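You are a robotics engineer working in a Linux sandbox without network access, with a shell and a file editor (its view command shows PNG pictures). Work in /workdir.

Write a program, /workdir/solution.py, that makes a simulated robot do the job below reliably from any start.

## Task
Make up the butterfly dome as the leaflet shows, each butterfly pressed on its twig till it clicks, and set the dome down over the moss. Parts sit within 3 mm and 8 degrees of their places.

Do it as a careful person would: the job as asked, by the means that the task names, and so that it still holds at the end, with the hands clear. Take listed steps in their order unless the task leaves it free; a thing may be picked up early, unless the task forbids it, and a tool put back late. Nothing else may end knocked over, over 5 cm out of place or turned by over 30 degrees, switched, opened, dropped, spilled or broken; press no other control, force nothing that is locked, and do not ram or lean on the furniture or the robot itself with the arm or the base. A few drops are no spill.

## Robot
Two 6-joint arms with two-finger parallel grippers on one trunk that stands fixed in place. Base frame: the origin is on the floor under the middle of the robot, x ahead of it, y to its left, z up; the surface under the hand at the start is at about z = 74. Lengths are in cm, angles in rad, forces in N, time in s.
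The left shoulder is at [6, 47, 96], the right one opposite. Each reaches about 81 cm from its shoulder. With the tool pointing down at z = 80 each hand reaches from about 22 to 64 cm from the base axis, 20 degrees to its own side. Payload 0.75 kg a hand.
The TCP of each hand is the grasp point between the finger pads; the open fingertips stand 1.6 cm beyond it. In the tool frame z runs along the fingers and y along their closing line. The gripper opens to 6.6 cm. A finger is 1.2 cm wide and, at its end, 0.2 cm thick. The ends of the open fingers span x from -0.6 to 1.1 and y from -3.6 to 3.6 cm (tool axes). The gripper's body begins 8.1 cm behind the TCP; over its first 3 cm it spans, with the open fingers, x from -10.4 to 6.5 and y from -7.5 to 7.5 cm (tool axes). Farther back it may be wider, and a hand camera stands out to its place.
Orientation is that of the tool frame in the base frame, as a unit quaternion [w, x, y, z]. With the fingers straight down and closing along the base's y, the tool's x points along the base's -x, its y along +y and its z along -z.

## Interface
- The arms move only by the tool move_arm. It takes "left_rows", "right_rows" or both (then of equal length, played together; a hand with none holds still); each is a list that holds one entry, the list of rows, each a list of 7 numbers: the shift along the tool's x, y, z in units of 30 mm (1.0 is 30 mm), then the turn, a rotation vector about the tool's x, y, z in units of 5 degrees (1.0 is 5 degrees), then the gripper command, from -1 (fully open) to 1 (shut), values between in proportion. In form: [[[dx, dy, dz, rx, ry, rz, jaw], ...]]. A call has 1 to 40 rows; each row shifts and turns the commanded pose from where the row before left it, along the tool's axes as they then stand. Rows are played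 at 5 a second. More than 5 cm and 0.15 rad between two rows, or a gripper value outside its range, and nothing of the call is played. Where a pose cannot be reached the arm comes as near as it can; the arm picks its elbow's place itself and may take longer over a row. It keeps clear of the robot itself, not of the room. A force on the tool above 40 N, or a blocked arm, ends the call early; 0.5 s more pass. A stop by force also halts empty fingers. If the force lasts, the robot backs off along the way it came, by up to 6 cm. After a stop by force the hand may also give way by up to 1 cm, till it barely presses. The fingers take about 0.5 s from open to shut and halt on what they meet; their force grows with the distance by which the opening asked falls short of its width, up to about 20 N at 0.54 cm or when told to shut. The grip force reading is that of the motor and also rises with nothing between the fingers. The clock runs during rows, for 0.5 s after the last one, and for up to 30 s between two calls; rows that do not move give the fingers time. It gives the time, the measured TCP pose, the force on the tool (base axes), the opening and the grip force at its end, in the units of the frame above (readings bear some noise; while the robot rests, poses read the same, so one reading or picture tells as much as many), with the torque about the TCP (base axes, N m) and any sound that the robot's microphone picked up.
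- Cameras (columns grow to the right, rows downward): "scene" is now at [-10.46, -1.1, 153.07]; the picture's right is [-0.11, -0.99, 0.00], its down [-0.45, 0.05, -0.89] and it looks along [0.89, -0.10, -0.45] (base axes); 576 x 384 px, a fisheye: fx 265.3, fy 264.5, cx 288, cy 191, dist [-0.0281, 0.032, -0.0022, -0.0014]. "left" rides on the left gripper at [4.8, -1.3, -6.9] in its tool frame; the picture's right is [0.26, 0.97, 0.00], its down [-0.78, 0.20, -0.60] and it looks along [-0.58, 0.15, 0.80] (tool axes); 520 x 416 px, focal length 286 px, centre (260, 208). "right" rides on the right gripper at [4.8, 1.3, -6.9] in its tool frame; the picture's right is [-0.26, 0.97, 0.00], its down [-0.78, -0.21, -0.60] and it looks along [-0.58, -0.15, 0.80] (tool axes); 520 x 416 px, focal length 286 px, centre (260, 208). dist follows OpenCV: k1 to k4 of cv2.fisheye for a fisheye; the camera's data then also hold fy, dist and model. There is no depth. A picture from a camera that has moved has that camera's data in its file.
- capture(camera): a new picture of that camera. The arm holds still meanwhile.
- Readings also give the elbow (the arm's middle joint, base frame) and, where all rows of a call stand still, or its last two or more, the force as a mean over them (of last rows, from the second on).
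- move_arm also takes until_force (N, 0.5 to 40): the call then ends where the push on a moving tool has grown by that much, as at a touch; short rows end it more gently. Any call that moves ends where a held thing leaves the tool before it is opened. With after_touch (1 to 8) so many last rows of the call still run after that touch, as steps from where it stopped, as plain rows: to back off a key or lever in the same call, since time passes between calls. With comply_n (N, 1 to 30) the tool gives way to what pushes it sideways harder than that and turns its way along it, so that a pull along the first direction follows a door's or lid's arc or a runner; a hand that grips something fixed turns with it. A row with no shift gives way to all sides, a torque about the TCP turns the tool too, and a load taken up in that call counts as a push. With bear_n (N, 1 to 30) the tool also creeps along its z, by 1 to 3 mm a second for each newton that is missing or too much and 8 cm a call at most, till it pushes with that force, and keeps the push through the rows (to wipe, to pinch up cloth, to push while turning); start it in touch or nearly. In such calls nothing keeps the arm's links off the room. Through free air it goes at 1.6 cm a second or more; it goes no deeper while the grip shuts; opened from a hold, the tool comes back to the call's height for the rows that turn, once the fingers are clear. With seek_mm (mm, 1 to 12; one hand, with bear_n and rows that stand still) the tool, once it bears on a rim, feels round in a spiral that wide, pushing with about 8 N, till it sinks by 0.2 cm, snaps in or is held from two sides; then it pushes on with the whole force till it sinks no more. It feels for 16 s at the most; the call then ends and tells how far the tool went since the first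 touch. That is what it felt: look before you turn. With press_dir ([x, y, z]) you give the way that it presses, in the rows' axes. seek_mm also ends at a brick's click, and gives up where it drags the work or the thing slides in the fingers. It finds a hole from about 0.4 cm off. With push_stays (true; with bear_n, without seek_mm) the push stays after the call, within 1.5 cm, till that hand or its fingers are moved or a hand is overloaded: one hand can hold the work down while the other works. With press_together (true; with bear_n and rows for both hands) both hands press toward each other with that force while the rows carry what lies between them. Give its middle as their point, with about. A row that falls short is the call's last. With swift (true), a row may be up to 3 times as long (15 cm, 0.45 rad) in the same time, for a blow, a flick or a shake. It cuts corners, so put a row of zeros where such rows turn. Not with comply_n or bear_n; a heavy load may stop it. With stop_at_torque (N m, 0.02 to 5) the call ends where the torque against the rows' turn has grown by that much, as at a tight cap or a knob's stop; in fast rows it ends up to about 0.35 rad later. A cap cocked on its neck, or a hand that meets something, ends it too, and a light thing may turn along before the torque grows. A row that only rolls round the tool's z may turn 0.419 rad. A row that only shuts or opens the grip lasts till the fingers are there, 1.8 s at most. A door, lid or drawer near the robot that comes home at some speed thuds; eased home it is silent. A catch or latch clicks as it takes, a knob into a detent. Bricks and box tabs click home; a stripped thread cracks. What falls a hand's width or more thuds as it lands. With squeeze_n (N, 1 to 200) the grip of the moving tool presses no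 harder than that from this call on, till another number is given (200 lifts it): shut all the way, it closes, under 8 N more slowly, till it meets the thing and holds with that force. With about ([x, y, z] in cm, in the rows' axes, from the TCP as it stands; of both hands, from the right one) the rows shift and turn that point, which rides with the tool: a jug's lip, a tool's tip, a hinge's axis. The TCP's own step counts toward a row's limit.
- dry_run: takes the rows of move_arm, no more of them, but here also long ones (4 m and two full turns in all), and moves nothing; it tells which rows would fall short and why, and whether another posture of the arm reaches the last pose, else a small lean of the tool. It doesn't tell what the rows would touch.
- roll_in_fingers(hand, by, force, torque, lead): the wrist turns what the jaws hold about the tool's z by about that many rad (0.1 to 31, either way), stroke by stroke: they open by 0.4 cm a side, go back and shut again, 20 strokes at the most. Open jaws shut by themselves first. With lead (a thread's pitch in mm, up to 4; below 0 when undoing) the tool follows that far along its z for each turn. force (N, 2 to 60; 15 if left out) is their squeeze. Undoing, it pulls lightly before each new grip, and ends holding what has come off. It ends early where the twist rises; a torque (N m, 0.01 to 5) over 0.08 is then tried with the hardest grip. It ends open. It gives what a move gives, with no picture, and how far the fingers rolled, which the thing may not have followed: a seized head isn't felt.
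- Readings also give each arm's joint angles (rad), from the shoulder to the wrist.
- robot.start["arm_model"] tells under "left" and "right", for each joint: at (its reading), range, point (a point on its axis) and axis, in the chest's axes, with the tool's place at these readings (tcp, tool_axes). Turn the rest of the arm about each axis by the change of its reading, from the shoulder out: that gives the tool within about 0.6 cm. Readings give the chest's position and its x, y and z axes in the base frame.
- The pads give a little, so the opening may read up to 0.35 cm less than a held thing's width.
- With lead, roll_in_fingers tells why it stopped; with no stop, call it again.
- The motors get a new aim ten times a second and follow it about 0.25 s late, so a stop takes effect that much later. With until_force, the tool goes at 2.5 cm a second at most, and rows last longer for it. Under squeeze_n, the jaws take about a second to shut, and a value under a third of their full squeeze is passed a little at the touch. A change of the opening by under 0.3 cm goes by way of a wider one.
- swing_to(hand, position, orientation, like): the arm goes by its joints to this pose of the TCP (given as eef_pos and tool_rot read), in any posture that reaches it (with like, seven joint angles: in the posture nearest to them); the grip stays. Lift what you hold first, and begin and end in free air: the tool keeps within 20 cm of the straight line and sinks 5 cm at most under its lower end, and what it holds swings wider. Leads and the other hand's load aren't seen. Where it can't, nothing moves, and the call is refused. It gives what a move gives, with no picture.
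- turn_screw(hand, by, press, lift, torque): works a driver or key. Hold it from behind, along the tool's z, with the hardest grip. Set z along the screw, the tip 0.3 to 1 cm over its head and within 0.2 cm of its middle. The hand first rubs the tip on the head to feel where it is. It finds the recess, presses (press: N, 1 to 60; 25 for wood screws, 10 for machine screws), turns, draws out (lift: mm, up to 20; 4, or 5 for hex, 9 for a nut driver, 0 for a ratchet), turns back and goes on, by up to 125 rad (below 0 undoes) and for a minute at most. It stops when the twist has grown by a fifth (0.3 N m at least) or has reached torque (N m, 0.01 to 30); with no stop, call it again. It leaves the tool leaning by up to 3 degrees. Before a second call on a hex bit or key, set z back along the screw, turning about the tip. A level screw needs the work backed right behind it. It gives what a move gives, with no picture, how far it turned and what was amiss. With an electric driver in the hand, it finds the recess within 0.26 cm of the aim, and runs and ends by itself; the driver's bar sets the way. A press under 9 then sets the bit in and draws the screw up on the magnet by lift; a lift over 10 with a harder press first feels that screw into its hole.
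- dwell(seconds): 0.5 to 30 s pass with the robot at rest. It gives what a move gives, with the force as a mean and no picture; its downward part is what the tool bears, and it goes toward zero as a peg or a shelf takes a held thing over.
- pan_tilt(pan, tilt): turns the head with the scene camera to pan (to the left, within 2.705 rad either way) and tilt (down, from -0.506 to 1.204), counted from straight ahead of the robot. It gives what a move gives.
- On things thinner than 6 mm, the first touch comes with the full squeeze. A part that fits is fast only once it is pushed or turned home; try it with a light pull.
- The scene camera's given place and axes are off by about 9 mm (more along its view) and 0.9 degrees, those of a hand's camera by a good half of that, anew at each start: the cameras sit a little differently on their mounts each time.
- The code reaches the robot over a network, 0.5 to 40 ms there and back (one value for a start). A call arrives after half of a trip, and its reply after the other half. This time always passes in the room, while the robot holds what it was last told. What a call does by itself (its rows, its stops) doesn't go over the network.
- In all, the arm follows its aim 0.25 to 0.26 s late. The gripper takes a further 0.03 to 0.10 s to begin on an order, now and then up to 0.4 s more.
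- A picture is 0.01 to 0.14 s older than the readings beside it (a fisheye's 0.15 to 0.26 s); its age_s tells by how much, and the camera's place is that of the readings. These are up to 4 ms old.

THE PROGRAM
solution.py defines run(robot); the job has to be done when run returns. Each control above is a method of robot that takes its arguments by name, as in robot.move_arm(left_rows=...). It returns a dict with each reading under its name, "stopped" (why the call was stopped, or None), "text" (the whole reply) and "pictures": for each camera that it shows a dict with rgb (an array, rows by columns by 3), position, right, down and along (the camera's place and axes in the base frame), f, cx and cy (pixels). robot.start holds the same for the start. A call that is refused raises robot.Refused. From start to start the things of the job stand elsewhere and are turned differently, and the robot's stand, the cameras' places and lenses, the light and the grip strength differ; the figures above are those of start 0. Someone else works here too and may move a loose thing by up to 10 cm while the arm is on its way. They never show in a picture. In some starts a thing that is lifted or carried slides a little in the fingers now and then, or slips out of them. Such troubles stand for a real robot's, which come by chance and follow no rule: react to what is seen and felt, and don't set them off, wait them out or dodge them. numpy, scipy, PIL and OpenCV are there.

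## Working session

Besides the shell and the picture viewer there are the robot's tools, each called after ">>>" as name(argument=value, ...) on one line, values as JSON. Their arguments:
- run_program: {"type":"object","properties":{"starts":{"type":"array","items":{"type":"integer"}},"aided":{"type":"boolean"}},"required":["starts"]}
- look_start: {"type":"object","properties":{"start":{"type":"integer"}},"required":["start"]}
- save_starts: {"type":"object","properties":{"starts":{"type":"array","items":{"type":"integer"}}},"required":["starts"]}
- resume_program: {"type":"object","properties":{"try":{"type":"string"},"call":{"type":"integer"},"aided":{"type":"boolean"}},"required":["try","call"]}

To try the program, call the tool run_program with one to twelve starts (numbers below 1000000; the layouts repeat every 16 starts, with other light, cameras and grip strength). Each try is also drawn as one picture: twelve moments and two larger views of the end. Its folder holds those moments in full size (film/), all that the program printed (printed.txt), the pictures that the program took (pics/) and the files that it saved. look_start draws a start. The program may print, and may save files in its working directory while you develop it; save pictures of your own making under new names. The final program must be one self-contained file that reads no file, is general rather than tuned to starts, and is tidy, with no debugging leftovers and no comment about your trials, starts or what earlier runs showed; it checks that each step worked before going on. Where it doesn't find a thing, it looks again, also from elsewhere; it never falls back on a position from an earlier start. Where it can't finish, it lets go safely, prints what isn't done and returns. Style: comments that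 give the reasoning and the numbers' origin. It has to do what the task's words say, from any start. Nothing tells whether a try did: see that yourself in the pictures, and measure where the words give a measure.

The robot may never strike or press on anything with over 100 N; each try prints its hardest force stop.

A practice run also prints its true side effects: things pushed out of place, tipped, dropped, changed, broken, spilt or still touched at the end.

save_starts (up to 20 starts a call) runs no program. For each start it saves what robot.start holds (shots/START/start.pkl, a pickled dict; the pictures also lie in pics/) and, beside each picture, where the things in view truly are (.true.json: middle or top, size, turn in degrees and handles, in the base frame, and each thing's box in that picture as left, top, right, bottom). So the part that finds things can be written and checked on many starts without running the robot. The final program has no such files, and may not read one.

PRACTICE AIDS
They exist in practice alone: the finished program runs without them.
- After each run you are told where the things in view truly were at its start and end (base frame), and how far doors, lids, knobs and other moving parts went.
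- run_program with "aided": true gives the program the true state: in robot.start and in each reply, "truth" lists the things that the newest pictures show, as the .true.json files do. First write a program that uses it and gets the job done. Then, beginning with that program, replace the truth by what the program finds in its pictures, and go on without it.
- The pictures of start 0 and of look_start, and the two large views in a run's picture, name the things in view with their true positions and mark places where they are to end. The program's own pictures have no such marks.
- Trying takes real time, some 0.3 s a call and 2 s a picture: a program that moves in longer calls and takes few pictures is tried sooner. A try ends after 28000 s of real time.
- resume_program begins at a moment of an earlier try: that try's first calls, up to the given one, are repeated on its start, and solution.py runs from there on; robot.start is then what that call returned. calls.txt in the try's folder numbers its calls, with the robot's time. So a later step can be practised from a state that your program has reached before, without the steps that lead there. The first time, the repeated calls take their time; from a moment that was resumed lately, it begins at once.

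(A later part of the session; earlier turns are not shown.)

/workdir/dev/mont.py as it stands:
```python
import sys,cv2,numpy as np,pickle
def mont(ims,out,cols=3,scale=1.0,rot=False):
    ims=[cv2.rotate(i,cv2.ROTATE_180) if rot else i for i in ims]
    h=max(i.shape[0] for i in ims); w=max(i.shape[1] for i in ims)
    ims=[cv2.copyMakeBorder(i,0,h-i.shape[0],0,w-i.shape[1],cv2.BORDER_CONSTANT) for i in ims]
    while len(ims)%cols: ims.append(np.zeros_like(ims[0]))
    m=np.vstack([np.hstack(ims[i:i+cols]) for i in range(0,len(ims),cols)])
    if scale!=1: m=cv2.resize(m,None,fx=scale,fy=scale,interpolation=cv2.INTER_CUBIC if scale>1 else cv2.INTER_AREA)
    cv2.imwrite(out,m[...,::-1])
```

```bash
cd /workdir; cat src/h0_plan.py src/h1_work.py
```

```text
# ---------------------------------------------------------------- choosing grips

SPARE = 1.0  # how much wider than a part the fingers open
BACK = 5.5  # from this far back along the fingers, the hand's camera has the part in full view
HOVER = 2.2  # how high over all that is near its seat a part arrives
# Bare spots of the board, in the base's frame, where a part may be set down to be gripped anew.
SPOTS = [(-13, 0), (-13, 7), (-13, -7), (12, 0), (12, 7), (-6, 20.5), (0, 30), (-13, 29), (7, -21)]


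def backed(poses, distance):
    return poses @ make_pose(np.multiply.outer(distance, -UP))


def raised(poses, height):
    return shifted(poses, height * UP)


def gripping(kind, pose, holds):
    """Where the tool grips a part: so far back along the fingers that their tips stay 0.2 over what it lies on."""
    tools = pose @ holds
    tips = apply(tools, [(x, y, FINGER[0, 0]) for x in FINGER[0, 1:3] for y in (-1.5, 1.5)])
    want = apply(pose, kind.corners)[:, 2].min() + 0.2 - tips[..., 2].min(axis=-1)
    return backed(tools, np.clip(want / np.maximum(-tools[..., 2, 2], 0.3), 0, 0.7))


class Grips:
    """All ways to hold a kind of part; `holds` are the poses of the tool in the part's frame."""

    def __init__(self, kind):
        heights, self.widths, headings, liking, tilts = np.array([
            (height, width, heading, liking, tilt) for height, width, headings, liking in kind.grips
            for heading in headings for tilt in [*range(-60, 80, 5), *range(80, 290, 15)]]).T
        turns = tool_turn(headings * DEG, tilts * DEG)
        across = kind.patch @ turns[:, :, 1].T
        middles = np.outer(heights, UP) + turns[:, :, 1] * (across.max(axis=0) + across.min(axis=0))[:, None] / 2
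        self.holds = make_pose(middles - turns @ PAD, turns)
        # Tilted by 30 degrees, the hand's camera sees the part's foot and its seat best.
        self.liking = liking / (1 + np.abs(tilts - 30) / 200)
        alike = np.c_[heights, tilts, headings % (kind.symmetry or 1)]
        self.groups = np.unique(alike, axis=0, return_inverse=True)[1].ravel()

    def best_alike(self, merits):
        """For each grip, the best merit among those that differ from it only by the part's symmetry."""
        best = np.zeros(self.groups.max() + 1)
        np.maximum.at(best, self.groups, merits)
        return best[self.groups]


class Seat:
    """Where a part belongs: at a pose on the base or on a twig.

    The part has to come straight down from `clear` above it, and fits closely for the last `depth` of that.
    Then the hand is commanded on by up to `push`; each cm of that is some 5 N.
    """

    def __init__(self, name, kind, pose, step=0, holder=None, depth=0, clear=1, push=0.4):
        self.name, self.kind, self.pose, self.step, self.holder = name, kind, pose, step, holder
        self.depth, self.clear, self.push = depth, max(depth, clear), push
        self.thing, self.clicked, self.pressings = None, False, 0


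Move = collections.namedtuple("Move", "merit arm thing hold width seat")


class Planner(Finder):
    """Chooses the arm and the grip for taking a part to a seat."""

    def __init__(self, robot):
        super().__init__(robot)
        self.spoiled = []  # poses of the tool at which a grip came to nothing

    def goal(self, seat):
        holder = (seat.holder.thing if seat.holder else self.base).pose
        return make_pose(holder[:3, 3], swing(UP, holder[:3, 2]) @ self.base.pose[:3, :3]) @ seat.pose

    def merit(self, arm, tools, width, lift, thing):
        """How good these poses of the tool are to take hold at or to let go at; at 0 they won't do."""
        stages = np.stack([tools, backed(tools, 2), backed(tools, BACK), raised(tools, lift / 2), raised(tools, lift)])
        joints = arm.solve(stages, arm.solve(tools)[:, 4] < 0)
        room = np.minimum(slack(joints).min(axis=0), 1.2 - np.ptp(joints[..., 3], axis=0))
        gap = np.where(room > 0, 4.0, -4)
        for stage in joints:
            live = gap > -0.5
            gap[live] = np.minimum(gap[live], self.clearance(arm, stage[live], width + SPARE, [thing], alone=True))
        # Room counts most; brushing past a thing is the last resort. A joint near its end steers less well.
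        roomy = np.tanh(np.maximum(gap, 0) / 0.7) + 0.04 * np.clip(gap + 0.5, 0, 0.5)
        for pose in self.spoiled if len(tools) else ():
            roomy *= np.where(length(pose_gap(tools, pose) * spread(2.5, 0.5)) < 1, 0.5, 1)
        return roomy * (0.75 + 1.25 * np.clip(room, 0, 0.2) - 0.07 * np.abs(joints[0, :, 3]))

    def merits(self, arm, thing, grips, pose, lift, wanted=True):
        """The merit of each wanted grip on a part in this pose. The fingers must point down and close about level."""
        tools = gripping(thing.kind, pose, grips.holds)
        wanted = wanted & (np.abs(tools[:, 2, 1]) < 0.4) & (tools[:, 2, 2] < -0.15)
        merits = np.zeros(len(tools))
        merits[wanted] = self.merit(arm, tools[wanted], grips.widths.max(), lift, thing)
        return merits * (1 - 2 * np.abs(tools[:, 2, 1]))

    def stopovers(self, thing, rests=None):
        """Seats on free spots, for a part resting in one of the given ways or else in a steady one."""
        kind, seats = thing.kind, []
        rests = rests or kind.rests[kind.colour == "bark":1 if kind.symmetry == 360 else 2]  # a twig won't stand
        balls, obstacles = load_balls(kind, np.eye(4)), self.obstacles([thing])
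        for spot, rest, yaw in itertools.product(SPOTS, rests, range(0, 360, 20)):
            if lean_of(rest) > 0.1 or yaw < max(kind.symmetry, 1):
                turn = about(2, yaw * DEG) @ rest
                corners = kind.corners @ turn.T
                foot = np.r_[(corners.min(0) + corners.max(0))[:2] / 2, corners[:, 2].min()]
                pose = make_pose([*spot, BOARD] - foot, turn)
                if np.all(self.point_gaps(apply(self.base.pose @ pose, balls[:, :3]), obstacles) > balls[:, 3] + 0.5):
                    seats.append(Seat("stopover", kind, pose))
        return seats

    def plan(self, thing, seat):
        """The best move of a part: to its seat or, where no one grip suits both places, to a stopover."""
        grips = Grips(thing.kind)
        here = np.array([self.merits(arm, thing, grips, thing.pose, 3) for arm in self.arms]) * grips.liking
        there = np.array([grips.best_alike(self.merits(arm, thing, grips, self.goal(seat), seat.clear + HOVER))
                          for arm in self.arms])

        def best_move(merits, target):
            side, index = np.unravel_index(np.argmax(merits), merits.shape)
            return Move(merits.max(), self.arms[side], thing, grips.holds[index], grips.widths[index], target)

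        best = best_move(here * there, seat)
        detour = 0.3  # gripping twice is worth so much less than gripping once
        wanted = [grips.best_alike(merits) > 0.3 * here.max() for merits in here] | (there > 0.3 * there.max())
        for stopover in self.stopovers(thing) if best.merit < 0.8 * detour * here.max() * there.max() else ():
            stop = np.array([self.merits(arm, thing, grips, self.goal(stopover), 3, some)
                             for arm, some in zip(self.arms, wanted)])
            onward = detour * np.max(stop * grips.liking * there)
            move = best_move(here * [grips.best_alike(merits) for merits in stop] * onward, stopover)
            best = max(best, move, key=lambda move: move.merit)
        return best


# ---------------------------------------------------------------- picking and placing

class Hands(Planner):
    """Picks up parts and seats them."""

    def grasp(self, arm, thing, hold, width):
        self.park(self.other(arm))
        arm.jaw, arm.width = width + SPARE, width
        self.travel(arm, arm.solve(backed(gripping(thing.kind, thing.pose, hold), BACK)))
        fit = self.fit([self.snap(arm)], thing.kind, thing.pose, np.array([0.02, 0.02, 0.1, 0.3, 0.3, 0.08]), [thing],
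                       frame=make_pose(thing.mark), reaches=(18, 12, 8, 5, 3, 2, 2))
        if fit.share < 0.4:
            raise Failed(f"the {thing.kind.name} isn't where it was")
        thing.pose = fit.pose
        for distance in (3.5, 2.0, 0.8, 0):
            arm.glide(backed(gripping(thing.kind, thing.pose, hold), distance), 0.5)
        arm.set_jaw(0, squeeze_n=6)  # softly first, so that the first finger to touch doesn't flick it away
        arm.set_jaw(0, squeeze_n=200)
        if abs(arm.opening + 0.15 - width) > 0.6:
            raise Failed(f"the fingers closed to {arm.opening:.1f} on the {thing.kind.name}")
        arm.load, arm.grip = thing, inverse(arm.pose) @ thing.pose

    @staticmethod
    def lift(arm):
        start = arm.pose
        for height in (0.6, 1.5, 3):
            arm.glide(raised(start, height), 0.3)

    @staticmethod
    def release(arm):
        """Open the fingers a little, and draw them back clear of the part."""
        arm.relax()
        if arm.load:
            arm.load.pose, arm.load = arm.pose @ arm.grip, None
        if arm.jaw == 0:
            arm.set_jaw(min(max(arm.width, arm.opening) + SPARE, OPEN))
        start = arm.pose
        for distance in (0.8, 2.2, BACK):
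            arm.glide(raised(backed(start, distance), 0.15 * distance), 0.5)

    def measure_grip(self, arm, views):
        """See how the part sits in the fingers. They fix it across the pads, but it may slide or swing in them."""
        thing, pads = arm.load, arm.pose @ make_pose(PAD)
        doubt = np.array([0.04, 0.1, 0.04, 0.25, 0.1, 0.25])
        fit = self.fit(views, thing.kind, arm.pose @ arm.grip, doubt, [thing], frame=pads)
        if fit.share < 0.55:
            slides = [make_pose([0.8 * x, 0, 0.8 * z], about(1, 0.3 * turn))
                      for x, z, turn in np.vstack([np.eye(3), -np.eye(3), np.zeros(3)])]
            fits = [self.fit(views, thing.kind, pads @ slide @ make_pose(-PAD) @ arm.grip, 2 * doubt, [thing],
                             frame=pads, reaches=(24, 18, 12, 8, 5, 3, 2, 2)) for slide in slides]
            fit = max([fit] + fits, key=lambda fit: fit.share)
        if fit.share < 0.3 or not arm.holds:
            raise Failed(f"the {thing.kind.name} can't be made out in the fingers")
        thing.pose, arm.grip = fit.pose, inverse(arm.pose) @ fit.pose

    def watch(self, arm, seat):
        """Look at the held part and its seat with both hands."""
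        views = [self.snap(arm), self.snap(self.other(arm))]
        arm.load.pose = arm.pose @ arm.grip
        self.register(views)
        self.measure_grip(arm, views)
        if seat.holder:
            self.refit(views, seat.holder.thing, spread(0.03, 0.05))

    def refit(self, views, thing, doubt, share=0.4):
        fit = self.fit(views, thing.kind, thing.pose, doubt, [thing])
        if fit.share > share:
            thing.pose = fit.pose
        return fit.share > share

    def seated_tools(self, arm, seat, step):
        """The poses of the tool that have the held part in its seat; a round part goes in any way round."""
        spins = np.arange(0, 360, seat.kind.symmetry or step) * DEG
        return self.goal(seat) @ make_pose([0, 0, 0], about(2, spins)) @ inverse(arm.grip)

    def seated_tool(self, arm, seat):
        tools = self.seated_tools(arm, seat, 0.2)
        return tools[np.argmin(length(pose_gap(tools, arm.pose)[:, :3]))]

    def approach(self, arm, seat):
        """The merit of the best way to put the part in a seat as it is held, and the tool's pose above that."""
        tools = self.seated_tools(arm, seat, 5)
        merits = self.merit(arm, tools, arm.width, seat.clear + HOVER, arm.load)
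        return merits.max(), raised(tools[np.argmax(merits)], seat.clear + HOVER)

    def bring(self, arm, seat):
        merit, tool = self.approach(arm, seat)
        if merit <= 0:
            raise Failed(f"the {seat.kind.name} can't be put there as it is held")
        self.travel(arm, arm.solve(tool))

    def set_down(self, arm, seat):
        tool = self.seated_tool(arm, seat)
        for level in (2.2, 1.4, 0.8, 0.5):
            arm.glide(raised(tool, level), 0.3)
        arm.take_up()
        self.press(arm, tool, seat)

    def post_watcher(self, arm, seat):
        """Set the other hand to look at the seat from the side, across the carrying hand's line of sight."""
        mouth = self.goal(seat)[:3, 3] + seat.depth * UP
        heading = np.arctan2(*(mouth - (arm.pose @ arm.mount)[:3, 3])[1::-1])
        if seat.kind is DOME:
            self.look(self.other(arm), mouth + 5 * UP, 26, 35 * DEG, across=heading, without=self.things)
        else:
            self.look(self.other(arm), mouth + 0.5 * UP, 17, (20 if seat.holder else 35) * DEG, across=heading)

    def aim_at(self, arm, seat):
        """Lower the part till it is just over its seat's mouth, by eye. Gives the tool's pose to press on to."""
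        tool = self.seated_tool(arm, seat)
        for level in np.arange(seat.depth + 0.8, self.offset(arm, tool)[2] + 0.2, 0.6)[::-1]:
            for _ in range(4):  # the dome passes the wings with only 0.5 to spare
                arm.glide(raised(tool, level), 0.2)
                if length(self.offset(arm, tool)[:2]) < 0.3:
                    break
        self.watch(arm, seat)
        tool = self.seated_tool(arm, seat)
        # Pressed, the foot slides away from the shoulder; so aim short, and it slides into the mouth.
        tool = shifted(tool, 0.05 * unit((arm.shoulder - tool[:3, 3]) * [1, 1, 0]))
        # The joints move in steps of about 0.1 at the hand, so a glide ends within 0.08 only by luck.
        for level in np.linspace(0.6, 0.3, 6):
            arm.glide(raised(tool, seat.depth + level))
            arm.take_up()
            if length(self.offset(arm, tool)[:2]) < 0.08:
                break
        return tool

    def insert(self, arm, seat):
        """Press the part home: a butterfly till it clicks, any other till it is seen down. On the rim, aim anew."""
        self.post_watcher(arm, seat)
        for _ in range(7):
            self.watch(arm, seat)
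            if self.in_mouth(arm.load, seat):
                tool = self.seated_tool(arm, seat)
                arm.glide(raised(tool, self.offset(arm, tool)[2]))
            else:
                tool = self.aim_at(arm, seat)
            self.press(arm, tool, seat)
            if self.has_clicked(seat):
                return
            if not seat.holder and self.offset(arm, tool)[2] < seat.depth / 2:
                self.watch(arm, seat)
                if self.in_mouth(arm.load, seat) and self.misfit(arm.load, seat)[2, 3] < 0.3:
                    return
            arm.relax()
            arm.glide(raised(arm.pose, seat.depth + HOVER - self.offset(arm, tool)[2]), 0.3)
        raise Failed(f"the {arm.load.kind.name} won't go home")

    def has_clicked(self, seat):
        seat.clicked |= seat.holder is not None and "snap" in self.heard
        return seat.clicked

    @staticmethod
    def offset(arm, tool):
        """By the readings, where the held part's foot is from where it would be with the tool in this pose."""
        return apply(arm.pose, arm.grip[:3, 3]) - apply(tool, arm.grip[:3, 3])

    def press(self, arm, tool, seat):
        """Go down in small steps till the part clicks or stays behind the command."""
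        level, self.heard = self.offset(arm, tool)[2], ""
        while "snap" not in self.heard:
            offset = self.offset(arm, tool)
            # On the rim, push only as hard as slides it down a chamfer; once it is in, enough to seat it.
            enough = 1.0 if 0 < 0.6 * seat.depth < offset[2] else seat.push
            enough += 0.5 * (offset[2] > seat.depth + 0.1)  # in the air, it is only friction that holds it back
            if offset[2] - level > enough or offset[2] < -PEG:
                return
            arm.nudge(np.r_[-0.35 * offset[:2], -0.25])
            level -= 0.25

    def check(self, thing, seat):
        """With the fingers off it, measure a part in its seat. Tells whether it is to be seen there."""
        views = [self.snap(arm) for arm in self.arms]
        if not seat.depth:  # it may have rolled or settled
            return self.refit(views, thing, np.array([0.05, 0.05, 0.2, 0.5, 0.5, 0.1]), 0.65)
        goal = self.goal(seat)
        thing.pose = make_pose(goal[:3, 3], swing(thing.pose[:3, 2], goal[:3, 2]) @ thing.pose[:3, :3])
        self.register(views)
        if seat.holder:
            self.refit(views, seat.holder.thing, spread(0.03, 0.05))
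        return self.refit(views, thing, spread(0.05, 0.2))

    def misfit(self, thing, seat):
        return inverse(self.goal(seat)) @ thing.pose

    def in_mouth(self, thing, seat):
        gap = self.misfit(thing, seat)
        return length(gap[:2, 3]) < 0.4 and gap[2, 3] < 0.6 * seat.depth and lean_of(gap) < 0.35

    def sits(self, thing, seat):
        """Whether a part is within the task's 0.3 cm and 8 degrees of its seat."""
        gap = self.misfit(thing, seat)
        turn = length(rotvec(gap[:3, :3])) if thing.kind.symmetry == 360 else lean_of(gap)
        return length(gap[:3, 3]) < 0.3 and turn < 8 * DEG
```

```bash
cd /workdir; cat src/i_job.py dev/debug.py dev/tr.sh dev/show.py dev/plans.py dev/ed.py dev/presses.py
```

```text
# ---------------------------------------------------------------- the job

def leaflet():
    """The seats in the leaflet's order; within a step the far ones first, so that no hand reaches over a part."""
    pegs = {hole: Seat(f"{kind.name} in the {hole} hole", kind, make_pose([*HOLES[hole], -PEG]), step,
                       depth=PEG + 0.1, push=1.2)  # the brass ring round a hole stands 0.1 proud
            for step, kind, hole in ((2, CRYSTAL, "rear"), (2, TOADSTOOL, "middle"), (2, TOADSTOOL, "front"),
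                                     (3, LONG_TWIG, "rear right"), (3, SHORT_TWIG, "front right"),
                                     (3, LONG_TWIG, "rear left"), (3, SHORT_TWIG, "front left"))}
    pins = [Seat(f"{kind.name} on the {hole} twig", kind, make_pose(pegs[hole].kind.patch[:, 2].max() * UP), step,
                 pegs[hole], depth=PIN, push=3)
            for step, kind, hole in ((4, YELLOW, "front left"), (4, PINK, "front right"),
                                     (5, BLUE, "rear left"), (5, ORANGE, "rear right"))]
    # The dome's rim has to clear the highest butterflies, 10 over the plinth.
    dome = Seat("dome over the moss", DOME, make_pose(PLINTH * UP), 6, depth=-PLINTH, clear=10.2, push=0.3)
    return [*pegs.values(), *pins, dome]


class Job(Hands):
    """Works through the leaflet, and takes up again what goes wrong."""

    def __init__(self, robot):
        super().__init__(robot)
        self.seats = leaflet()
        self.surveyed = False
        self.hints = []  # where missing things were last

    def open_seats(self):
        return [seat for seat in self.seats if not seat.thing]

    def loose(self, kind):
        seated = [seat.thing for seat in self.seats]
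        return [thing for thing in self.things if thing.kind is kind and thing not in seated]

    def forget(self, thing):
        self.things.remove(thing)
        self.hints.append(np.r_[thing.mark[:2], self.base.pose[2, 3] + BOARD + thing.kind.mark[2]])

    def take_stock(self, seats):
        """Make sure of the dome, the one tall thing in the arms' way, and find what is missing for these seats."""
        if not self.surveyed:
            for arm in self.arms:
                self.park(arm)
            self.find_base()
            self.search(self.survey())
            self.surveyed = True
            self.hunt([])
        for dome in self.loose(DOME):
            with contextlib.suppress(Unseen):
                view = self.look(self.nearest_arms(dome.mark)[0], dome.mark, 33, 55 * DEG, 0, without=[dome])
                if not self.refit([view], dome, np.array([1e-3] * 3 + [0.2, 0.2, 0.02])):
                    self.forget(dome)
        if self.hints or not all(self.loose(seat.kind) for seat in seats):
            self.hunt(self.hints)
            self.hints = []

    def choose(self, seats):
        """The move for the first of these seats that has a good one, or else the best there is."""
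        moves = []
        for seat in seats:
            moves += [self.plan(thing, seat) for thing in self.loose(seat.kind)]
            if any(move.merit > 0.05 for move in moves):
                break
        # A part that has fallen on the base goes first: it may lie in its twin's way.
        best = max(moves, key=lambda move: move.merit * (1 + 9 * (length(move.thing.mark - self.base.mark) < 8)),
                   default=None)
        if not best or best.merit <= 0:
            raise Failed(f"the {seats[0].kind.name} can't be {'gripped' if best else 'found'}")
        return best

    def deliver(self, arm, seat):
        """Take the held part to its seat; after a mishap that leaves it in the fingers, once more."""
        for last in (False, True):
            try:
                arm.load.pose = arm.pose @ arm.grip
                if not self.in_mouth(arm.load, seat):
                    self.lift(arm)
                    self.measure_grip(arm, [self.snap(arm)])
                    self.bring(arm, seat)
                return self.insert(arm, seat) if seat.depth else self.set_down(arm, seat)
            except Failed:
                if self.has_clicked(seat):
                    return
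                if last or not arm.holds:
                    raise

    def let_go(self, arm):
        """Empty a hand after a failure; what it still holds is first set down on a free spot."""
        for rests in (None, None, [(arm.pose @ arm.grip)[:3, :3]]) if arm.holds else ():
            with contextlib.suppress(Failed):
                self.lift(arm)
                seat = max(self.stopovers(arm.load, rests), key=lambda seat: self.approach(arm, seat)[0], default=None)
                if seat and arm.holds:
                    self.bring(arm, seat)
                    self.set_down(arm, seat)
                    break
        for _ in range(3):
            with contextlib.suppress(Failed):
                return self.release(arm)

    def carry_out(self, move):
        arm, thing, seat = move.arm, move.thing, move.seat
        taken_at, self.heard = thing.pose @ move.hold, ""
        try:
            self.grasp(arm, thing, move.hold, move.width)
            self.deliver(arm, seat)
            seat.pressings += 1
            self.release(arm)
        except Failed:
            self.spoiled.append(taken_at)
            self.let_go(arm)
            self.forget(thing)
            raise
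        if not self.check(thing, seat):
            self.forget(thing)

    def claim(self, seats):
        """Count a seat done whose part is seen in it. Pressed home twice, a part is as well in as it will go."""
        for seat in seats:
            for thing in self.loose(seat.kind):
                placed = self.sits(thing, seat) or (seat.pressings > 1 and self.in_mouth(thing, seat))
                if placed and (seat.clicked or not seat.holder):
                    seat.thing = thing
                    return True
        return False

    def advance(self):
        seats = [seat for seat in self.open_seats() if seat.step == self.open_seats()[0].step]
        self.take_stock(seats)
        if not self.claim(seats):
            self.carry_out(self.choose(seats))
            self.claim(seats)


def run(robot):
    job = Job(robot)
    fruitless = 0  # rounds since a seat was last done; a stopover or a dropped part costs one or two
    while job.open_seats() and fruitless < 10:
        before = len(job.open_seats())
        try:
            job.advance()
        except Failed as trouble:
            print(f"Trouble: {trouble}.")
        fruitless = 0 if len(job.open_seats()) < before else fruitless + 1
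    for arm in job.arms * 2:  # one arm may have to wait till the other is out of its way
        with contextlib.suppress(Failed):
            job.park(arm)
    for seat in job.seats:
        if not seat.thing:
            print(f"Not done: {seat.name}.")
        elif not job.sits(seat.thing, seat):
            print(f"Pressed home, but not seen to sit exactly: {seat.name}.")

# ======== development only ========
import pickle, time, traceback, sys
np.set_printoptions(precision=2, suppress=True, linewidth=200)
_LOGF=open('trace.txt','w'); _VIEWS=[]; _FITS=[]; _STATE={'truth':[], 't':0}
def say(*a): print('%.0f'%_STATE['t'],*a,file=_LOGF,flush=True)
def _wrap(cls,name,after=None,before=None):
    f=getattr(cls,name,None)
    if f is None: return
    def g(self,*a,**k):
        if before: before(self,*a,**k)
        t=time.process_time(); r=f(self,*a,**k); _STATE['dt']=time.process_time()-t
        if after: after(self,r,*a,**k)
        return r
    setattr(cls,name,g)
def _pose(P): return f"{P[:3,3]} lean {np.degrees(lean_of(P)):.1f} yaw {np.degrees(yaw_of(P)):.0f}"
def _truth(kind,P):
    c=apply(P,(kind.corners.min(0)+kind.corners.max(0))/2); T=[t for t in _STATE['truth'] if kind.name in t['name'] and 'board' not in t['name'] and 'leaflet' not in t['name']]
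    if not T: return ''
    t=min(T,key=lambda t:length(t['centre']-c)); return f"| truth err {c-t['centre']} tilt {t['tilt']} yaw {t['yaw']+90}"
def _snap(self,v,arm):
    v.n=len(_VIEWS); _VIEWS.append(dict(png=cv2.imencode('.png',v.rgb.astype(np.uint8))[1],side=arm.side,motors=arm.motors,opening=arm.opening,pose=v.pose,board=arm.board_rgb,hands=[(a.pose,a.opening) for a in (arm,self.other(arm))],truth=_STATE['truth'],t=_STATE['t']))
    say('  snap',v.n,arm.side,'eye',v.pose[:3,3])
def _orient(self,r,v):
    if hasattr(v,'n'): _VIEWS[v.n].update(pose=v.pose,board=v.arm.board_rgb,hands=[(v.blockers[0][0],v.opening)])
def _fit(self,f,views,kind,guess,doubt,without=(),**k):
    if _STATE.get('quiet'): return
    _FITS.append(dict(views=[(v.n,v.pose) for v in views],kind=kind.name,guess=guess,pose=f.pose,doubt=doubt,opts=k,base=self.base.pose,others=[(t.kind.name,t.pose) for t in self.things if t not in without]))
    if kind is BASE and len(views)==1 and f.share>.6: return
    say('  fit',len(_FITS)-1,kind.name,f.shares,f.counts,_pose(f.pose),'moved',f.pose[:3,3]-guess[:3,3],_truth(kind,f.pose) if kind is not BASE else '')
def _glide(self,r,goal,step=.5):
    p=self.grip[:3,3] if self.load else PAD
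    say('    glide',self.side[0],'to',apply(goal,p),'miss(r,t,z mm)',(about(2,-self.wish[0])@(apply(self.pose,p)-apply(goal,p))*10).round(1),'F',_STATE['reply'][self.side+'_force'],'w',self.opening,'call',_STATE.get('n'))
def _tool(T): return f"{T[:3,3]} tilt {np.degrees(np.arcsin(-T[2,0])):.0f} head {np.degrees(np.arctan2(-T[0,1],T[1,1])):.0f}"
_wrap(Eyes,'snap',_snap); _wrap(Eyes,'orient',_orient); _wrap(Eyes,'fit',_fit); _wrap(Arm,'glide',_glide)
_wrap(Arm,'set_jaw',lambda s,r,o,**k:say('    jaw',round(o,2),'->',s.opening,_STATE['reply'][s.side+'_grasp_force'],'call',_STATE.get('n')))
_wrap(Space,'travel',lambda s,r,a,g:say('  travel',a.side,_tool(a.pose_at(g)),'miss',a.pose[:3,3]-a.pose_at(g)[:3,3],'q',g,'call',_STATE.get('n')))
_wrap(Eyes,'calibrate',lambda s,r,V:say('  cal',list(V[-1].sightings),np.degrees(V[-1].arm.errors[:9]),V[-1].arm.errors[9:],_pose(s.base.pose),'%.1fs'%_STATE['dt']))
_wrap(Planner,'plan',lambda s,r,t,seat,*a,**k:say('PLAN',seat.name,'from',t.mark,'%.2f'%r.merit,r.arm.side,_tool(t.pose@r.hold),r.seat.name[:8],'%.1fs'%_STATE['dt']))
_wrap(Arm,'nudge',lambda s,r,d:say('    nudge',d,'foot',apply(s.pose,s.grip[:3,3] if s.load else PAD),'F',_STATE['reply'][s.side+'_force'],'w',s.opening,'call',_STATE.get('n')))
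_wrap(Hands,'check',lambda s,r,t,seat:say('CHECK',seat.name,r,_pose(inverse(s.goal(seat))@t.pose)))
for _n in ('lift','release'): setattr(Hands,_n,lambda s,a,f=getattr(Hands,_n):f(a))
for _n in ('grasp','lift','release','bring','set_down','post_watcher','insert','press'): _wrap(Hands,_n,before=lambda s,*a,_n=_n,**k:say(_n.upper(),'call',_STATE.get('n')))
_wrap(Hands,'watch',lambda s,r,a,seat,*x,**k:say('  WATCH offset',s.misfit(a.load,seat)[:3,3],'lean %.1f'%np.degrees(lean_of(a.load.pose))))
def _finit(s,*a): say('FAILED',*a); Exception.__init__(s,*a)
Failed.__init__=_finit
_wrap(Finder,'search',lambda s,r,v:(_STATE.update(quiet=0,base=s.base.pose),say('SEARCH',[x.n for x in v],'missing',[k.name for k in s.missing()],'%.0fs'%_STATE['dt']),[say('   found',t.kind.name,_pose(t.pose)) for t in s.things if t not in _STATE['had']]),lambda s,v:_STATE.update(quiet=1,had=list(s.things)))
_wrap(Job,'forget',lambda s,r,t:say('FORGET',t.kind.name))
class _Robot:
    def __init__(s,r): s.r=r; _STATE['n']=0
    def __getattr__(s,n):
        f=getattr(s.r,n)
        if n in('start','Refused'): return f
        def g(**k):
            _STATE['n']+=1; r=f(**k)
            if n=='capture':
                _STATE['truth']=r.get('truth',[])
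                if k['camera']=='scene': _STATE.setdefault('scene',[]).append(r['pictures']['scene'])
            else:
                _STATE['reply']=r; _STATE['t']=r['time']
                x=[l for l in r['text'].split('\n') if not l.startswith(('left_','right_','chest','head ','time','left joints','right joints'))]
                if x: say('  TEXT',str(x)[:400])
            return r
        return g
_run=run
def run(robot):
    try: _run(_Robot(robot))
    except Exception: say(traceback.format_exc()); print(traceback.format_exc()[-600:])
    finally: pickle.dump((_VIEWS,_FITS,_STATE.get('scene'),_STATE.get('base')),open('log.pkl','wb')); say('cpu',time.process_time())
#!/bin/bash
# tr.sh RUN from to
awk -v a=${2:-0} -v b=${3:-99999} '$1>=a && $1<=b' runs/$1/trace.txt | grep -v -E " snap [0-9]" | sed -e 's/miss(r,t,z mm)/m/; s/  */ /g; s/F \[[^]]*\]//' | cut -c1-${4:-165}
exec(open('dev/load.py').read())
import pickle
KINDS={k.name:k for k in (BASE,CRYSTAL,TOADSTOOL,LONG_TWIG,SHORT_TWIG,YELLOW,PINK,BLUE,ORANGE,DOME)}
def load(run):
    return pickle.load(open(f'runs/{run}/log.pkl','rb'))
def mkview(d,pose=None):
    v=View(dict(rgb=cv2.imdecode(d['png'],1),f=d.get('f',285.9),cx=260,cy=208),d['pose'] if pose is None else pose,[(p,finger_solids(o,.08)) for p,o in d['hands']]); v.balance(d['board']); return v
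if __name__=='__main__' and len(sys.argv)>2:
    V,F,S=load(sys.argv[1])[:3]; ims=[]
    for a in sys.argv[2:]:
        if a[0]=='v': ims.append(cv2.resize(cv2.imdecode(V[int(a[1:])]['png'],1)[::-1,::-1],(380,380))); continue
        f=F[int(a)]
        for n,p in f['views']:
            im=draw(mkview(V[n],p),KINDS[f['kind']].solids,f['pose'],[(q,KINDS[k].solids) for k,q in f['others']]+([(f['base'],BASE.solids[:1])] if f['kind']!='base' else []))
            cv2.putText(im,f'{a} v{n}',(4,16),0,.5,(255,255,0),1); ims.append(im)
    while len(ims)%4: ims.append(ims[0]*0)
    cv2.imwrite('tmp/show.png',np.vstack([np.hstack(ims[i:i+4]) for i in range(0,len(ims),4)])[...,::-1])
import sys; args=sys.argv[1:]; sys.argv=sys.argv[:1]
exec(open('dev/show.py').read()); from fake import *
sys.path.insert(0,'tmp'); from truth import truth
BX={0:(49.5,3.5),4:(49.5,3.5),5:(49.5,3.5),1:(54.5,-1.5),2:(49.5,-1.5),10:(49.5,-1.5),12:(49.5,-1.5),14:(49.5,-1.5),3:(49.5,-6.5),6:(44.5,3.5),9:(44.5,3.5),7:(44.5,-1.5),13:(44.5,-1.5),8:(39.5,-1.5),11:(49.5,-11.5),15:(59.5,-1.5)}
def world(n,cls=None):
    b=(cls or Hands)(FakeRobot(n)); b.base=Thing(BASE,make_pose([*BX[n],77.45]))
    add=lambda k,x,y,z:b.things.append(Thing(k,b.base.pose@make_pose([x,y,z])))
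    for k,x in ((LONG_TWIG,-10.5),(SHORT_TWIG,-4.5),(LONG_TWIG,1.5),(SHORT_TWIG,7.5)): add(k,x,16,-2.25)
    for k,x,y in ((YELLOW,-11.9,-15),(ORANGE,-11.9,-23.5),(BLUE,-4.4,-15),(PINK,-4.4,-23.5)): add(k,x,y,-1.35)
    add(DOME,7.3,-20,-2.4)
    for t in truth(n):
        if t['name'] in('toadstool','crystal point'):
            k=KINDS[t['name'].split()[0]]; R=about(2,(t['yaw']+90)*DEG)@about(1,t['tilt']*DEG)@about(2,30*DEG*(k is CRYSTAL and t['tilt']>0)); b.things.append(Thing(k,make_pose(t['centre']-R@(k.corners.min(0)+k.corners.max(0))/2,R)))
    return b
if __name__=='__main__':
  for n in map(int,args or range(16)):
    b=world(n); seats=leaflet(); out=[]
    for seat in seats:
        t0=time.time(); c=[b.plan(t,seat) for t in b.things if t.kind is seat.kind and t not in [s.thing for s in seats]]
        if not c: out.append('?'); continue
        m=max(c,key=lambda x:x.merit); thing=m.thing
        d=lambda m:'%.2f %s%.0f'%(m.merit,m.arm.side[0],np.degrees(np.arctan2(-m.hold[2,0],-m.hold[2,2])))
        out.append(seat.kind.name[:2]+' '+d(m))
        if m.seat is not seat:
            thing.pose=b.goal(m.seat); out[-1]+=' VIA %s lean %.0f %s (%.0fs)'%(m.seat.pose[:2,3].round(),np.degrees(lean_of(thing.pose)),d(b.plan(thing,seat)),time.time()-t0)
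        thing.pose=b.goal(seat); seat.thing=thing
    print(n,' | '.join(out),flush=True)
class Ed:
    def __init__(s,p): s.p=p; s.s=open(p).read()
    def __enter__(s): return s
    def __exit__(s,t,*a):
        if t is None: open(s.p,'w').write(s.s)
    def rep(s,a,b):
        assert s.s.count(a)==1,(s.s.count(a),a); s.s=s.s.replace(a,b)
    def cut(s,a,b,new):
        i=s.s.index(a); j=s.s.index(b,i) if b else len(s.s); s.s=s.s[:i]+new+s.s[j:]
import re,sys,numpy as np
num=lambda s:np.array([float(x) for x in s.split()])
for run in sys.argv[1:]:
    L=open(f'runs/{run}/trace.txt').read().split('\n'); cur=None
    for i,l in enumerate(L):
        m=re.search(r'glide (.) to \[([^\]]*)\] miss\S+ mm\) \[([^\]]*)\]',l)
        if m and cur is None: side,goal,miss=m[1],num(m[2]),num(m[3])
        w=re.search(r'fit \d+ base .*?\] \[.*?\] \[([^\]]*)\]',l)
        if w: bz=num(w[1])[2]
        if ' PRESS' in l: cur=[]; continue
        if cur is not None:
            n=re.search(r'foot \[([^\]]*)\]',l)
            if n: cur.append(num(n[1]))
            elif 'TEXT' not in l:
                ok='RELEASE' in [x.split()[1] for x in L[i:i+9] if x and x.split()[1] in('RELEASE','glide')][:1]
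                r=goal[:2]-[6,47 if side=='l' else -47]; r/=np.linalg.norm(r); t=np.array([-r[1],r[0]])
                try: z0=bz
                except: z0=75
                print('OK' if ok else '--',side,'%+.1f %+.1f |'%tuple(miss[:2]),' '.join('(%+.0f %+.0f %.0f)'%(100*(c-goal)[:2]@r,100*(c-goal)[:2]@t,10*(c[2]-z0)) for c in cur[:8])); cur=None
```

```bash
cd /workdir; grep -E " cal |SEARCH" runs/021_start11/trace.txt | sed 's/  */ /g' | cut -c1-260; echo; grep -E " cal " runs/021_start3/trace.txt | sed 's/  */ /g' | cut -c1-260; cat dev/load.py dev/fake.py dev/search.py
```

```text
19 cal ['base', 'fingers'] [ 0.1 -0.28 -0.15 -0.74 0.52 -0.69 -0.01 -0.06 -0.05] [-0.36 -0.27 0.38 0.02 0. 0.09] [ 49.39 -11.18 77.45] lean 0.0 yaw 1 0.1s
26 cal ['base', 'fingers'] [ 0.07 -0.41 -0.01 -1.34 0.73 0.88 0.33 -0.18 -0.08] [-0.39 -0.27 0.37 0.02 0. 0.13] [ 48.68 -11.39 77.4 ] lean 0.0 yaw -1 0.1s
32 cal ['base', 'fingers'] [-0.02 -0.19 -0.19 -0.83 0.7 -0.26 0.53 -0.2 -0.13] [-0.43 -0.26 0.36 -0.01 -0. 0.17] [ 48.91 -11.22 77.32] lean 0.0 yaw -0 0.1s
36 cal [] [ 0. -0.15 -0.18 -0.82 0.67 -0.26 0.52 -0.2 -0.13] [-0.43 -0.26 0.36 -0. -0. 0.15] [ 48.95 -11.2 77.26] lean 0.0 yaw 0 0.1s
40 cal ['base', 'fingers'] [ 0.02 0.41 -0.54 -0.9 0.53 0.29 0.31 -0.25 -0.16] [-0.39 -0.24 0.35 -0. 0. 0.31] [ 48.97 -11.37 77.12] lean 0.0 yaw -1 0.2s
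44 cal ['fingers'] [ 0.01 0.47 -0.51 -0.9 0.47 0.29 0.3 -0.25 -0.16] [-0.39 -0.24 0.36 0. 0. 0.27] [ 48.97 -11.39 77.01] lean 0.0 yaw -1 0.1s
50 cal ['fingers'] [ 0.01 0.52 -0.48 -0.9 0.42 0.29 0.28 -0.25 -0.16] [-0.39 -0.24 0.37 -0. 0. 0.24] [ 48.97 -11.4 76.9 ] lean 0.0 yaw -1 0.1s
54 cal ['base', 'fingers'] [ 0. 0.46 -0.29 -0.9 0.16 0.39 0.12 -0.24 -0.16] [-0.38 -0.24 0.39 -0. 0. 0.13] [ 49.03 -11.52 76.85] lean 0.0 yaw -1 0.2s
65 cal ['base', 'fingers'] [-0.47 0.24 0.19 2.8 1.09 3.86 0.05 0.07 0.12] [ 0.86 0.34 -0.81 0.05 -0.07 -0.06] [ 49.09 -11.36 76.82] lean 0.0 yaw -1 0.4s
71 cal ['base', 'fingers'] [-0.84 0.14 0.13 3.48 1.25 3.6 0.6 0.03 0.04] [ 0.8 0.36 -0.88 0.13 -0.12 -0.07] [ 48.88 -11.39 76.81] lean 0.0 yaw -1 0.3s
82 cal ['base', 'fingers'] [-1.06 0.31 -0.01 3.39 1.07 2.99 0.43 0.17 0.1 ] [ 0.81 0.35 -0.88 0.1 -0.06 -0.13] [ 49.2 -11.25 76.81] lean 0.0 yaw -0 0.4s
88 cal [] [-1.06 0.31 -0.01 3.39 1.07 2.99 0.42 0.17 0.1 ] [ 0.81 0.35 -0.88 0.11 -0.05 -0.13] [ 49.2 -11.25 76.82] lean 0.0 yaw -0 0.2s
92 cal ['fingers'] [-1.06 0.31 -0.02 3.38 1.09 3. 0.4 0.19 0.08] [ 0.82 0.35 -0.88 0.11 -0.05 -0.13] [ 49.2 -11.25 76.83] lean 0.0 yaw -0 0.2s
97 cal ['fingers'] [-1.07 0.32 -0.02 3.38 1.09 3.02 0.39 0.21 0.07] [ 0.83 0.34 -0.88 0.11 -0.04 -0.13] [ 49.2 -11.26 76.83] lean 0.0 yaw -0 0.2s
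103 cal ['fingers'] [-1.07 0.32 -0.03 3.37 1.1 3.03 0.38 0.22 0.06] [ 0.84 0.34 -0.88 0.11 -0.04 -0.13] [ 49.2 -11.26 76.83] lean 0.0 yaw -0 0.2s
107 cal ['base', 'fingers'] [-1.15 0.52 -0.14 3.32 1. 2.86 0.22 0.16 -0.01] [ 0.85 0.35 -0.87 0.09 0.01 -0.1 ] [ 49.36 -11.22 76.82] lean 0.0 yaw -0 0.4s
107 SEARCH [0, 1, 2, 3, 4, 5, 6, 7, 8, 9, 10, 11, 12, 13, 14, 15] missing ['short twig'] 14s
147 SEARCH [16, 17, 18] missing ['short twig'] 3s
175 SEARCH [16, 17, 18, 19, 20, 21] missing [] 1s
935 SEARCH [147, 148, 149] missing [] 1s
977 SEARCH [152, 153, 154] missing [] 1s
1373 SEARCH [217, 218, 219] missing [] 1s
1756 SEARCH [282, 283, 284] missing [] 1s
2165 SEARCH [347, 348, 349] missing [] 0s
2383 SEARCH [379, 380, 381] missing [] 1s
2756 SEARCH [444, 445, 446] missing [] 0s
3103 SEARCH [490, 491, 492] missing [] 1s

20 cal ['base', 'fingers'] [-0.06 -0.14 -0.06 -0.86 0.17 0.01 -0.03 0. -0.04] [-0.11 0.17 0.03 -0.02 0. 0.04] [49.13 -6.8 77.48] lean 0.0 yaw -2 0.1s
26 cal ['base', 'fingers'] [ 0.01 -0.22 -0.02 -1.4 -0.15 -0.14 0.61 0.16 0.05] [-0.18 0.17 -0.02 0. 0. 0.05] [48.99 -6.93 77.45] lean 0.0 yaw -1 0.1s
33 cal ['base', 'fingers'] [-0.04 -0. -0.46 -0.7 0.18 -1.39 0.87 0.13 -0.02] [-0.23 0.19 -0.04 -0.01 -0.01 0.04] [49.32 -6.55 77.44] lean 0.0 yaw -0 0.1s
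38 cal ['base', 'fingers'] [-0. 0.07 -0.39 -0.74 -0.05 -1.05 0.73 0.16 -0.01] [-0.21 0.18 -0.03 -0. 0. 0.05] [49.42 -6.64 77.41] lean 0.0 yaw -1 0.1s
42 cal ['base', 'fingers'] [-0.01 0.32 -0.6 -0.72 -0.02 -1.19 0.7 0.14 -0.03] [-0.21 0.18 -0.03 -0. 0. 0.14] [49.44 -6.65 77.35] lean 0.0 yaw -1 0.1s
46 cal ['fingers'] [-0.01 0.34 -0.57 -0.72 -0.05 -1.18 0.68 0.14 -0.04] [-0.21 0.18 -0.03 -0. -0. 0.12] [49.44 -6.65 77.3 ] lean 0.0 yaw -1 0.1s
52 cal ['fingers'] [-0.02 0.36 -0.55 -0.72 -0.08 -1.17 0.67 0.15 -0.05] [-0.2 0.18 -0.03 -0. 0. 0.1 ] [49.45 -6.65 77.26] lean 0.0 yaw -1 0.1s
56 cal ['base', 'fingers'] [-0.03 0.37 -0.33 -0.71 -0.34 -1.22 0.57 0.15 -0.06] [-0.2 0.17 -0.02 -0. 0. 0.12] [49.47 -6.71 77.2 ] lean 0.0 yaw -0 0.2s
68 cal ['base', 'fingers'] [-0.49 0.15 0.08 2.18 -0.34 3.97 -0. 0.07 0.18] [-0.78 0.3 1.06 0.06 -0.06 -0.05] [49.5 -6.57 77.18] lean 0.0 yaw -0 0.4s
74 cal ['base', 'fingers'] [-0.67 0.24 0.2 2.4 -0.98 3.47 0.45 0.06 0.18] [-0.82 0.31 1.04 0.07 -0.09 0.02] [49.6 -6.45 77.13] lean 0.0 yaw -0 0.3s
85 cal ['base', 'fingers'] [-0.73 0.26 0.15 2.36 -1.03 3.29 0.46 0.05 0.18] [-0.84 0.32 1.04 0.06 -0.07 -0.03] [49.7 -6.4 77.11] lean 0.0 yaw -0 0.2s
90 cal [] [-0.73 0.27 0.15 2.36 -1.04 3.29 0.46 0.05 0.18] [-0.84 0.32 1.05 0.06 -0.06 -0.04] [49.71 -6.4 77.09] lean 0.0 yaw -0 0.2s
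95 cal ['base', 'fingers'] [-0.68 0.21 0.18 2.33 -0.94 3.39 0.56 0.02 0.18] [-0.85 0.32 1.04 0.07 -0.07 -0.05] [49.63 -6.45 77.08] lean 0.0 yaw -0 0.3s
100 cal ['fingers'] [-0.68 0.21 0.2 2.33 -0.95 3.38 0.55 0.02 0.19] [-0.85 0.32 1.04 0.06 -0.07 -0.05] [49.63 -6.46 77.07] lean 0.0 yaw -0 0.2s
106 cal ['fingers'] [-0.68 0.21 0.21 2.33 -0.96 3.37 0.55 0.02 0.2 ] [-0.85 0.32 1.04 0.06 -0.07 -0.05] [49.63 -6.45 77.07] lean 0.0 yaw -0 0.2s
110 cal ['base', 'fingers'] [-0.72 0.22 0.15 2.35 -0.94 3.34 0.51 0. 0.19] [-0.86 0.32 1.05 0.06 -0.06 -0.09] [49.67 -6.44 77.07] lean 0.0 yaw -0 0.3s
import sys,glob,time; sys.path.insert(0,'dev')
from mont import *
for f in sorted(glob.glob('src/*.py')): exec(open(f).read())
np.set_printoptions(precision=2, suppress=True, linewidth=220)
def draw(view,solids,pose,blockers=(),pad=14,box=None,size=380):
    pts,n,c=outline(view,solids,pose,blockers); uv=view.project(apply(pose,pts)); g,cl=find_edges(view,uv,n,c,2) if len(pts) else ([],[])
    allp=view.project(apply(pose,np.concatenate([s.corners for s in solids]))) if box is None else np.array(box)
    allp=np.clip(allp,0,view.size)
    mid=(allp.min(0)+allp.max(0))/2; z=size/(np.ptp(allp,axis=0).max()+2*pad)
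    A=np.array([[-z,0,size/2+z*mid[0]],[0,-z,size/2+z*mid[1]]])
    im=cv2.warpAffine((255*(view.rgb/255)**.75).astype(np.uint8),A,(size,size),flags=cv2.INTER_CUBIC)
    for p,gg,k in zip(uv,g,cl):
        q=A@[*p,1]; cv2.circle(im,(int(round(q[0])),int(round(q[1]))),1,(0,255,255) if k>.3 and abs(gg)<1.3 else (255,0,255),-1)
    return im
import pickle
class FakeRobot:
    class Refused(Exception): pass
    def __init__(s,n=0): s.start=pickle.load(open(f'shots/{n}/start.pkl','rb'))
import sys; args=sys.argv[1:]; sys.argv=sys.argv[:1]
exec(open('dev/show.py').read()); from fake import *
def setup(run,idx=range(16)):
    L=load(run); V,F=L[:2]; b=Hands(FakeRobot(0)); b.base=Thing(BASE,L[3] if len(L)>3 and L[3] is not None else F[0]['base'])
    return b,[mkview(V[i]) for i in idx],[t for i in idx for t in V[i]['truth']]
if __name__=='__main__':
  for run in args:
    b,views,T=setup(run); t0=time.time(); n=[0]; rec=b.recognise
    def r(*a): n[0]+=1; return rec(*a)
    b.recognise=r
    b.search(views); print(run,'missing',[k.name for k in b.missing()],n,'%.0fs'%(time.time()-t0))
    shift=b.base.pose[:3,3]-[t['centre'] for t in T if 'mossy' in t['name']][0]-[0,0,1.15]; out=[]
    for th in b.things:
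        k=th.kind; c=apply(th.pose,(k.corners.min(0)+k.corners.max(0))/2)-shift
        t=min((t for t in T if k.name in t['name'] and 'board' not in t['name'] and 'leaflet' not in t['name']),key=lambda t:length(t['centre']-c))
        dy=wrap(np.degrees(yaw_of(th.pose))-t['yaw']-90,k.symmetry) if k.symmetry and t['tilt']<10 else 0
        out.append('%s %.0f %.0f/%d %.0f'%(k.name[:2],10*length(c-t['centre']),np.degrees(lean_of(th.pose)),t['tilt'],dy))
    print('  ',' | '.join(out),flush=True)
```

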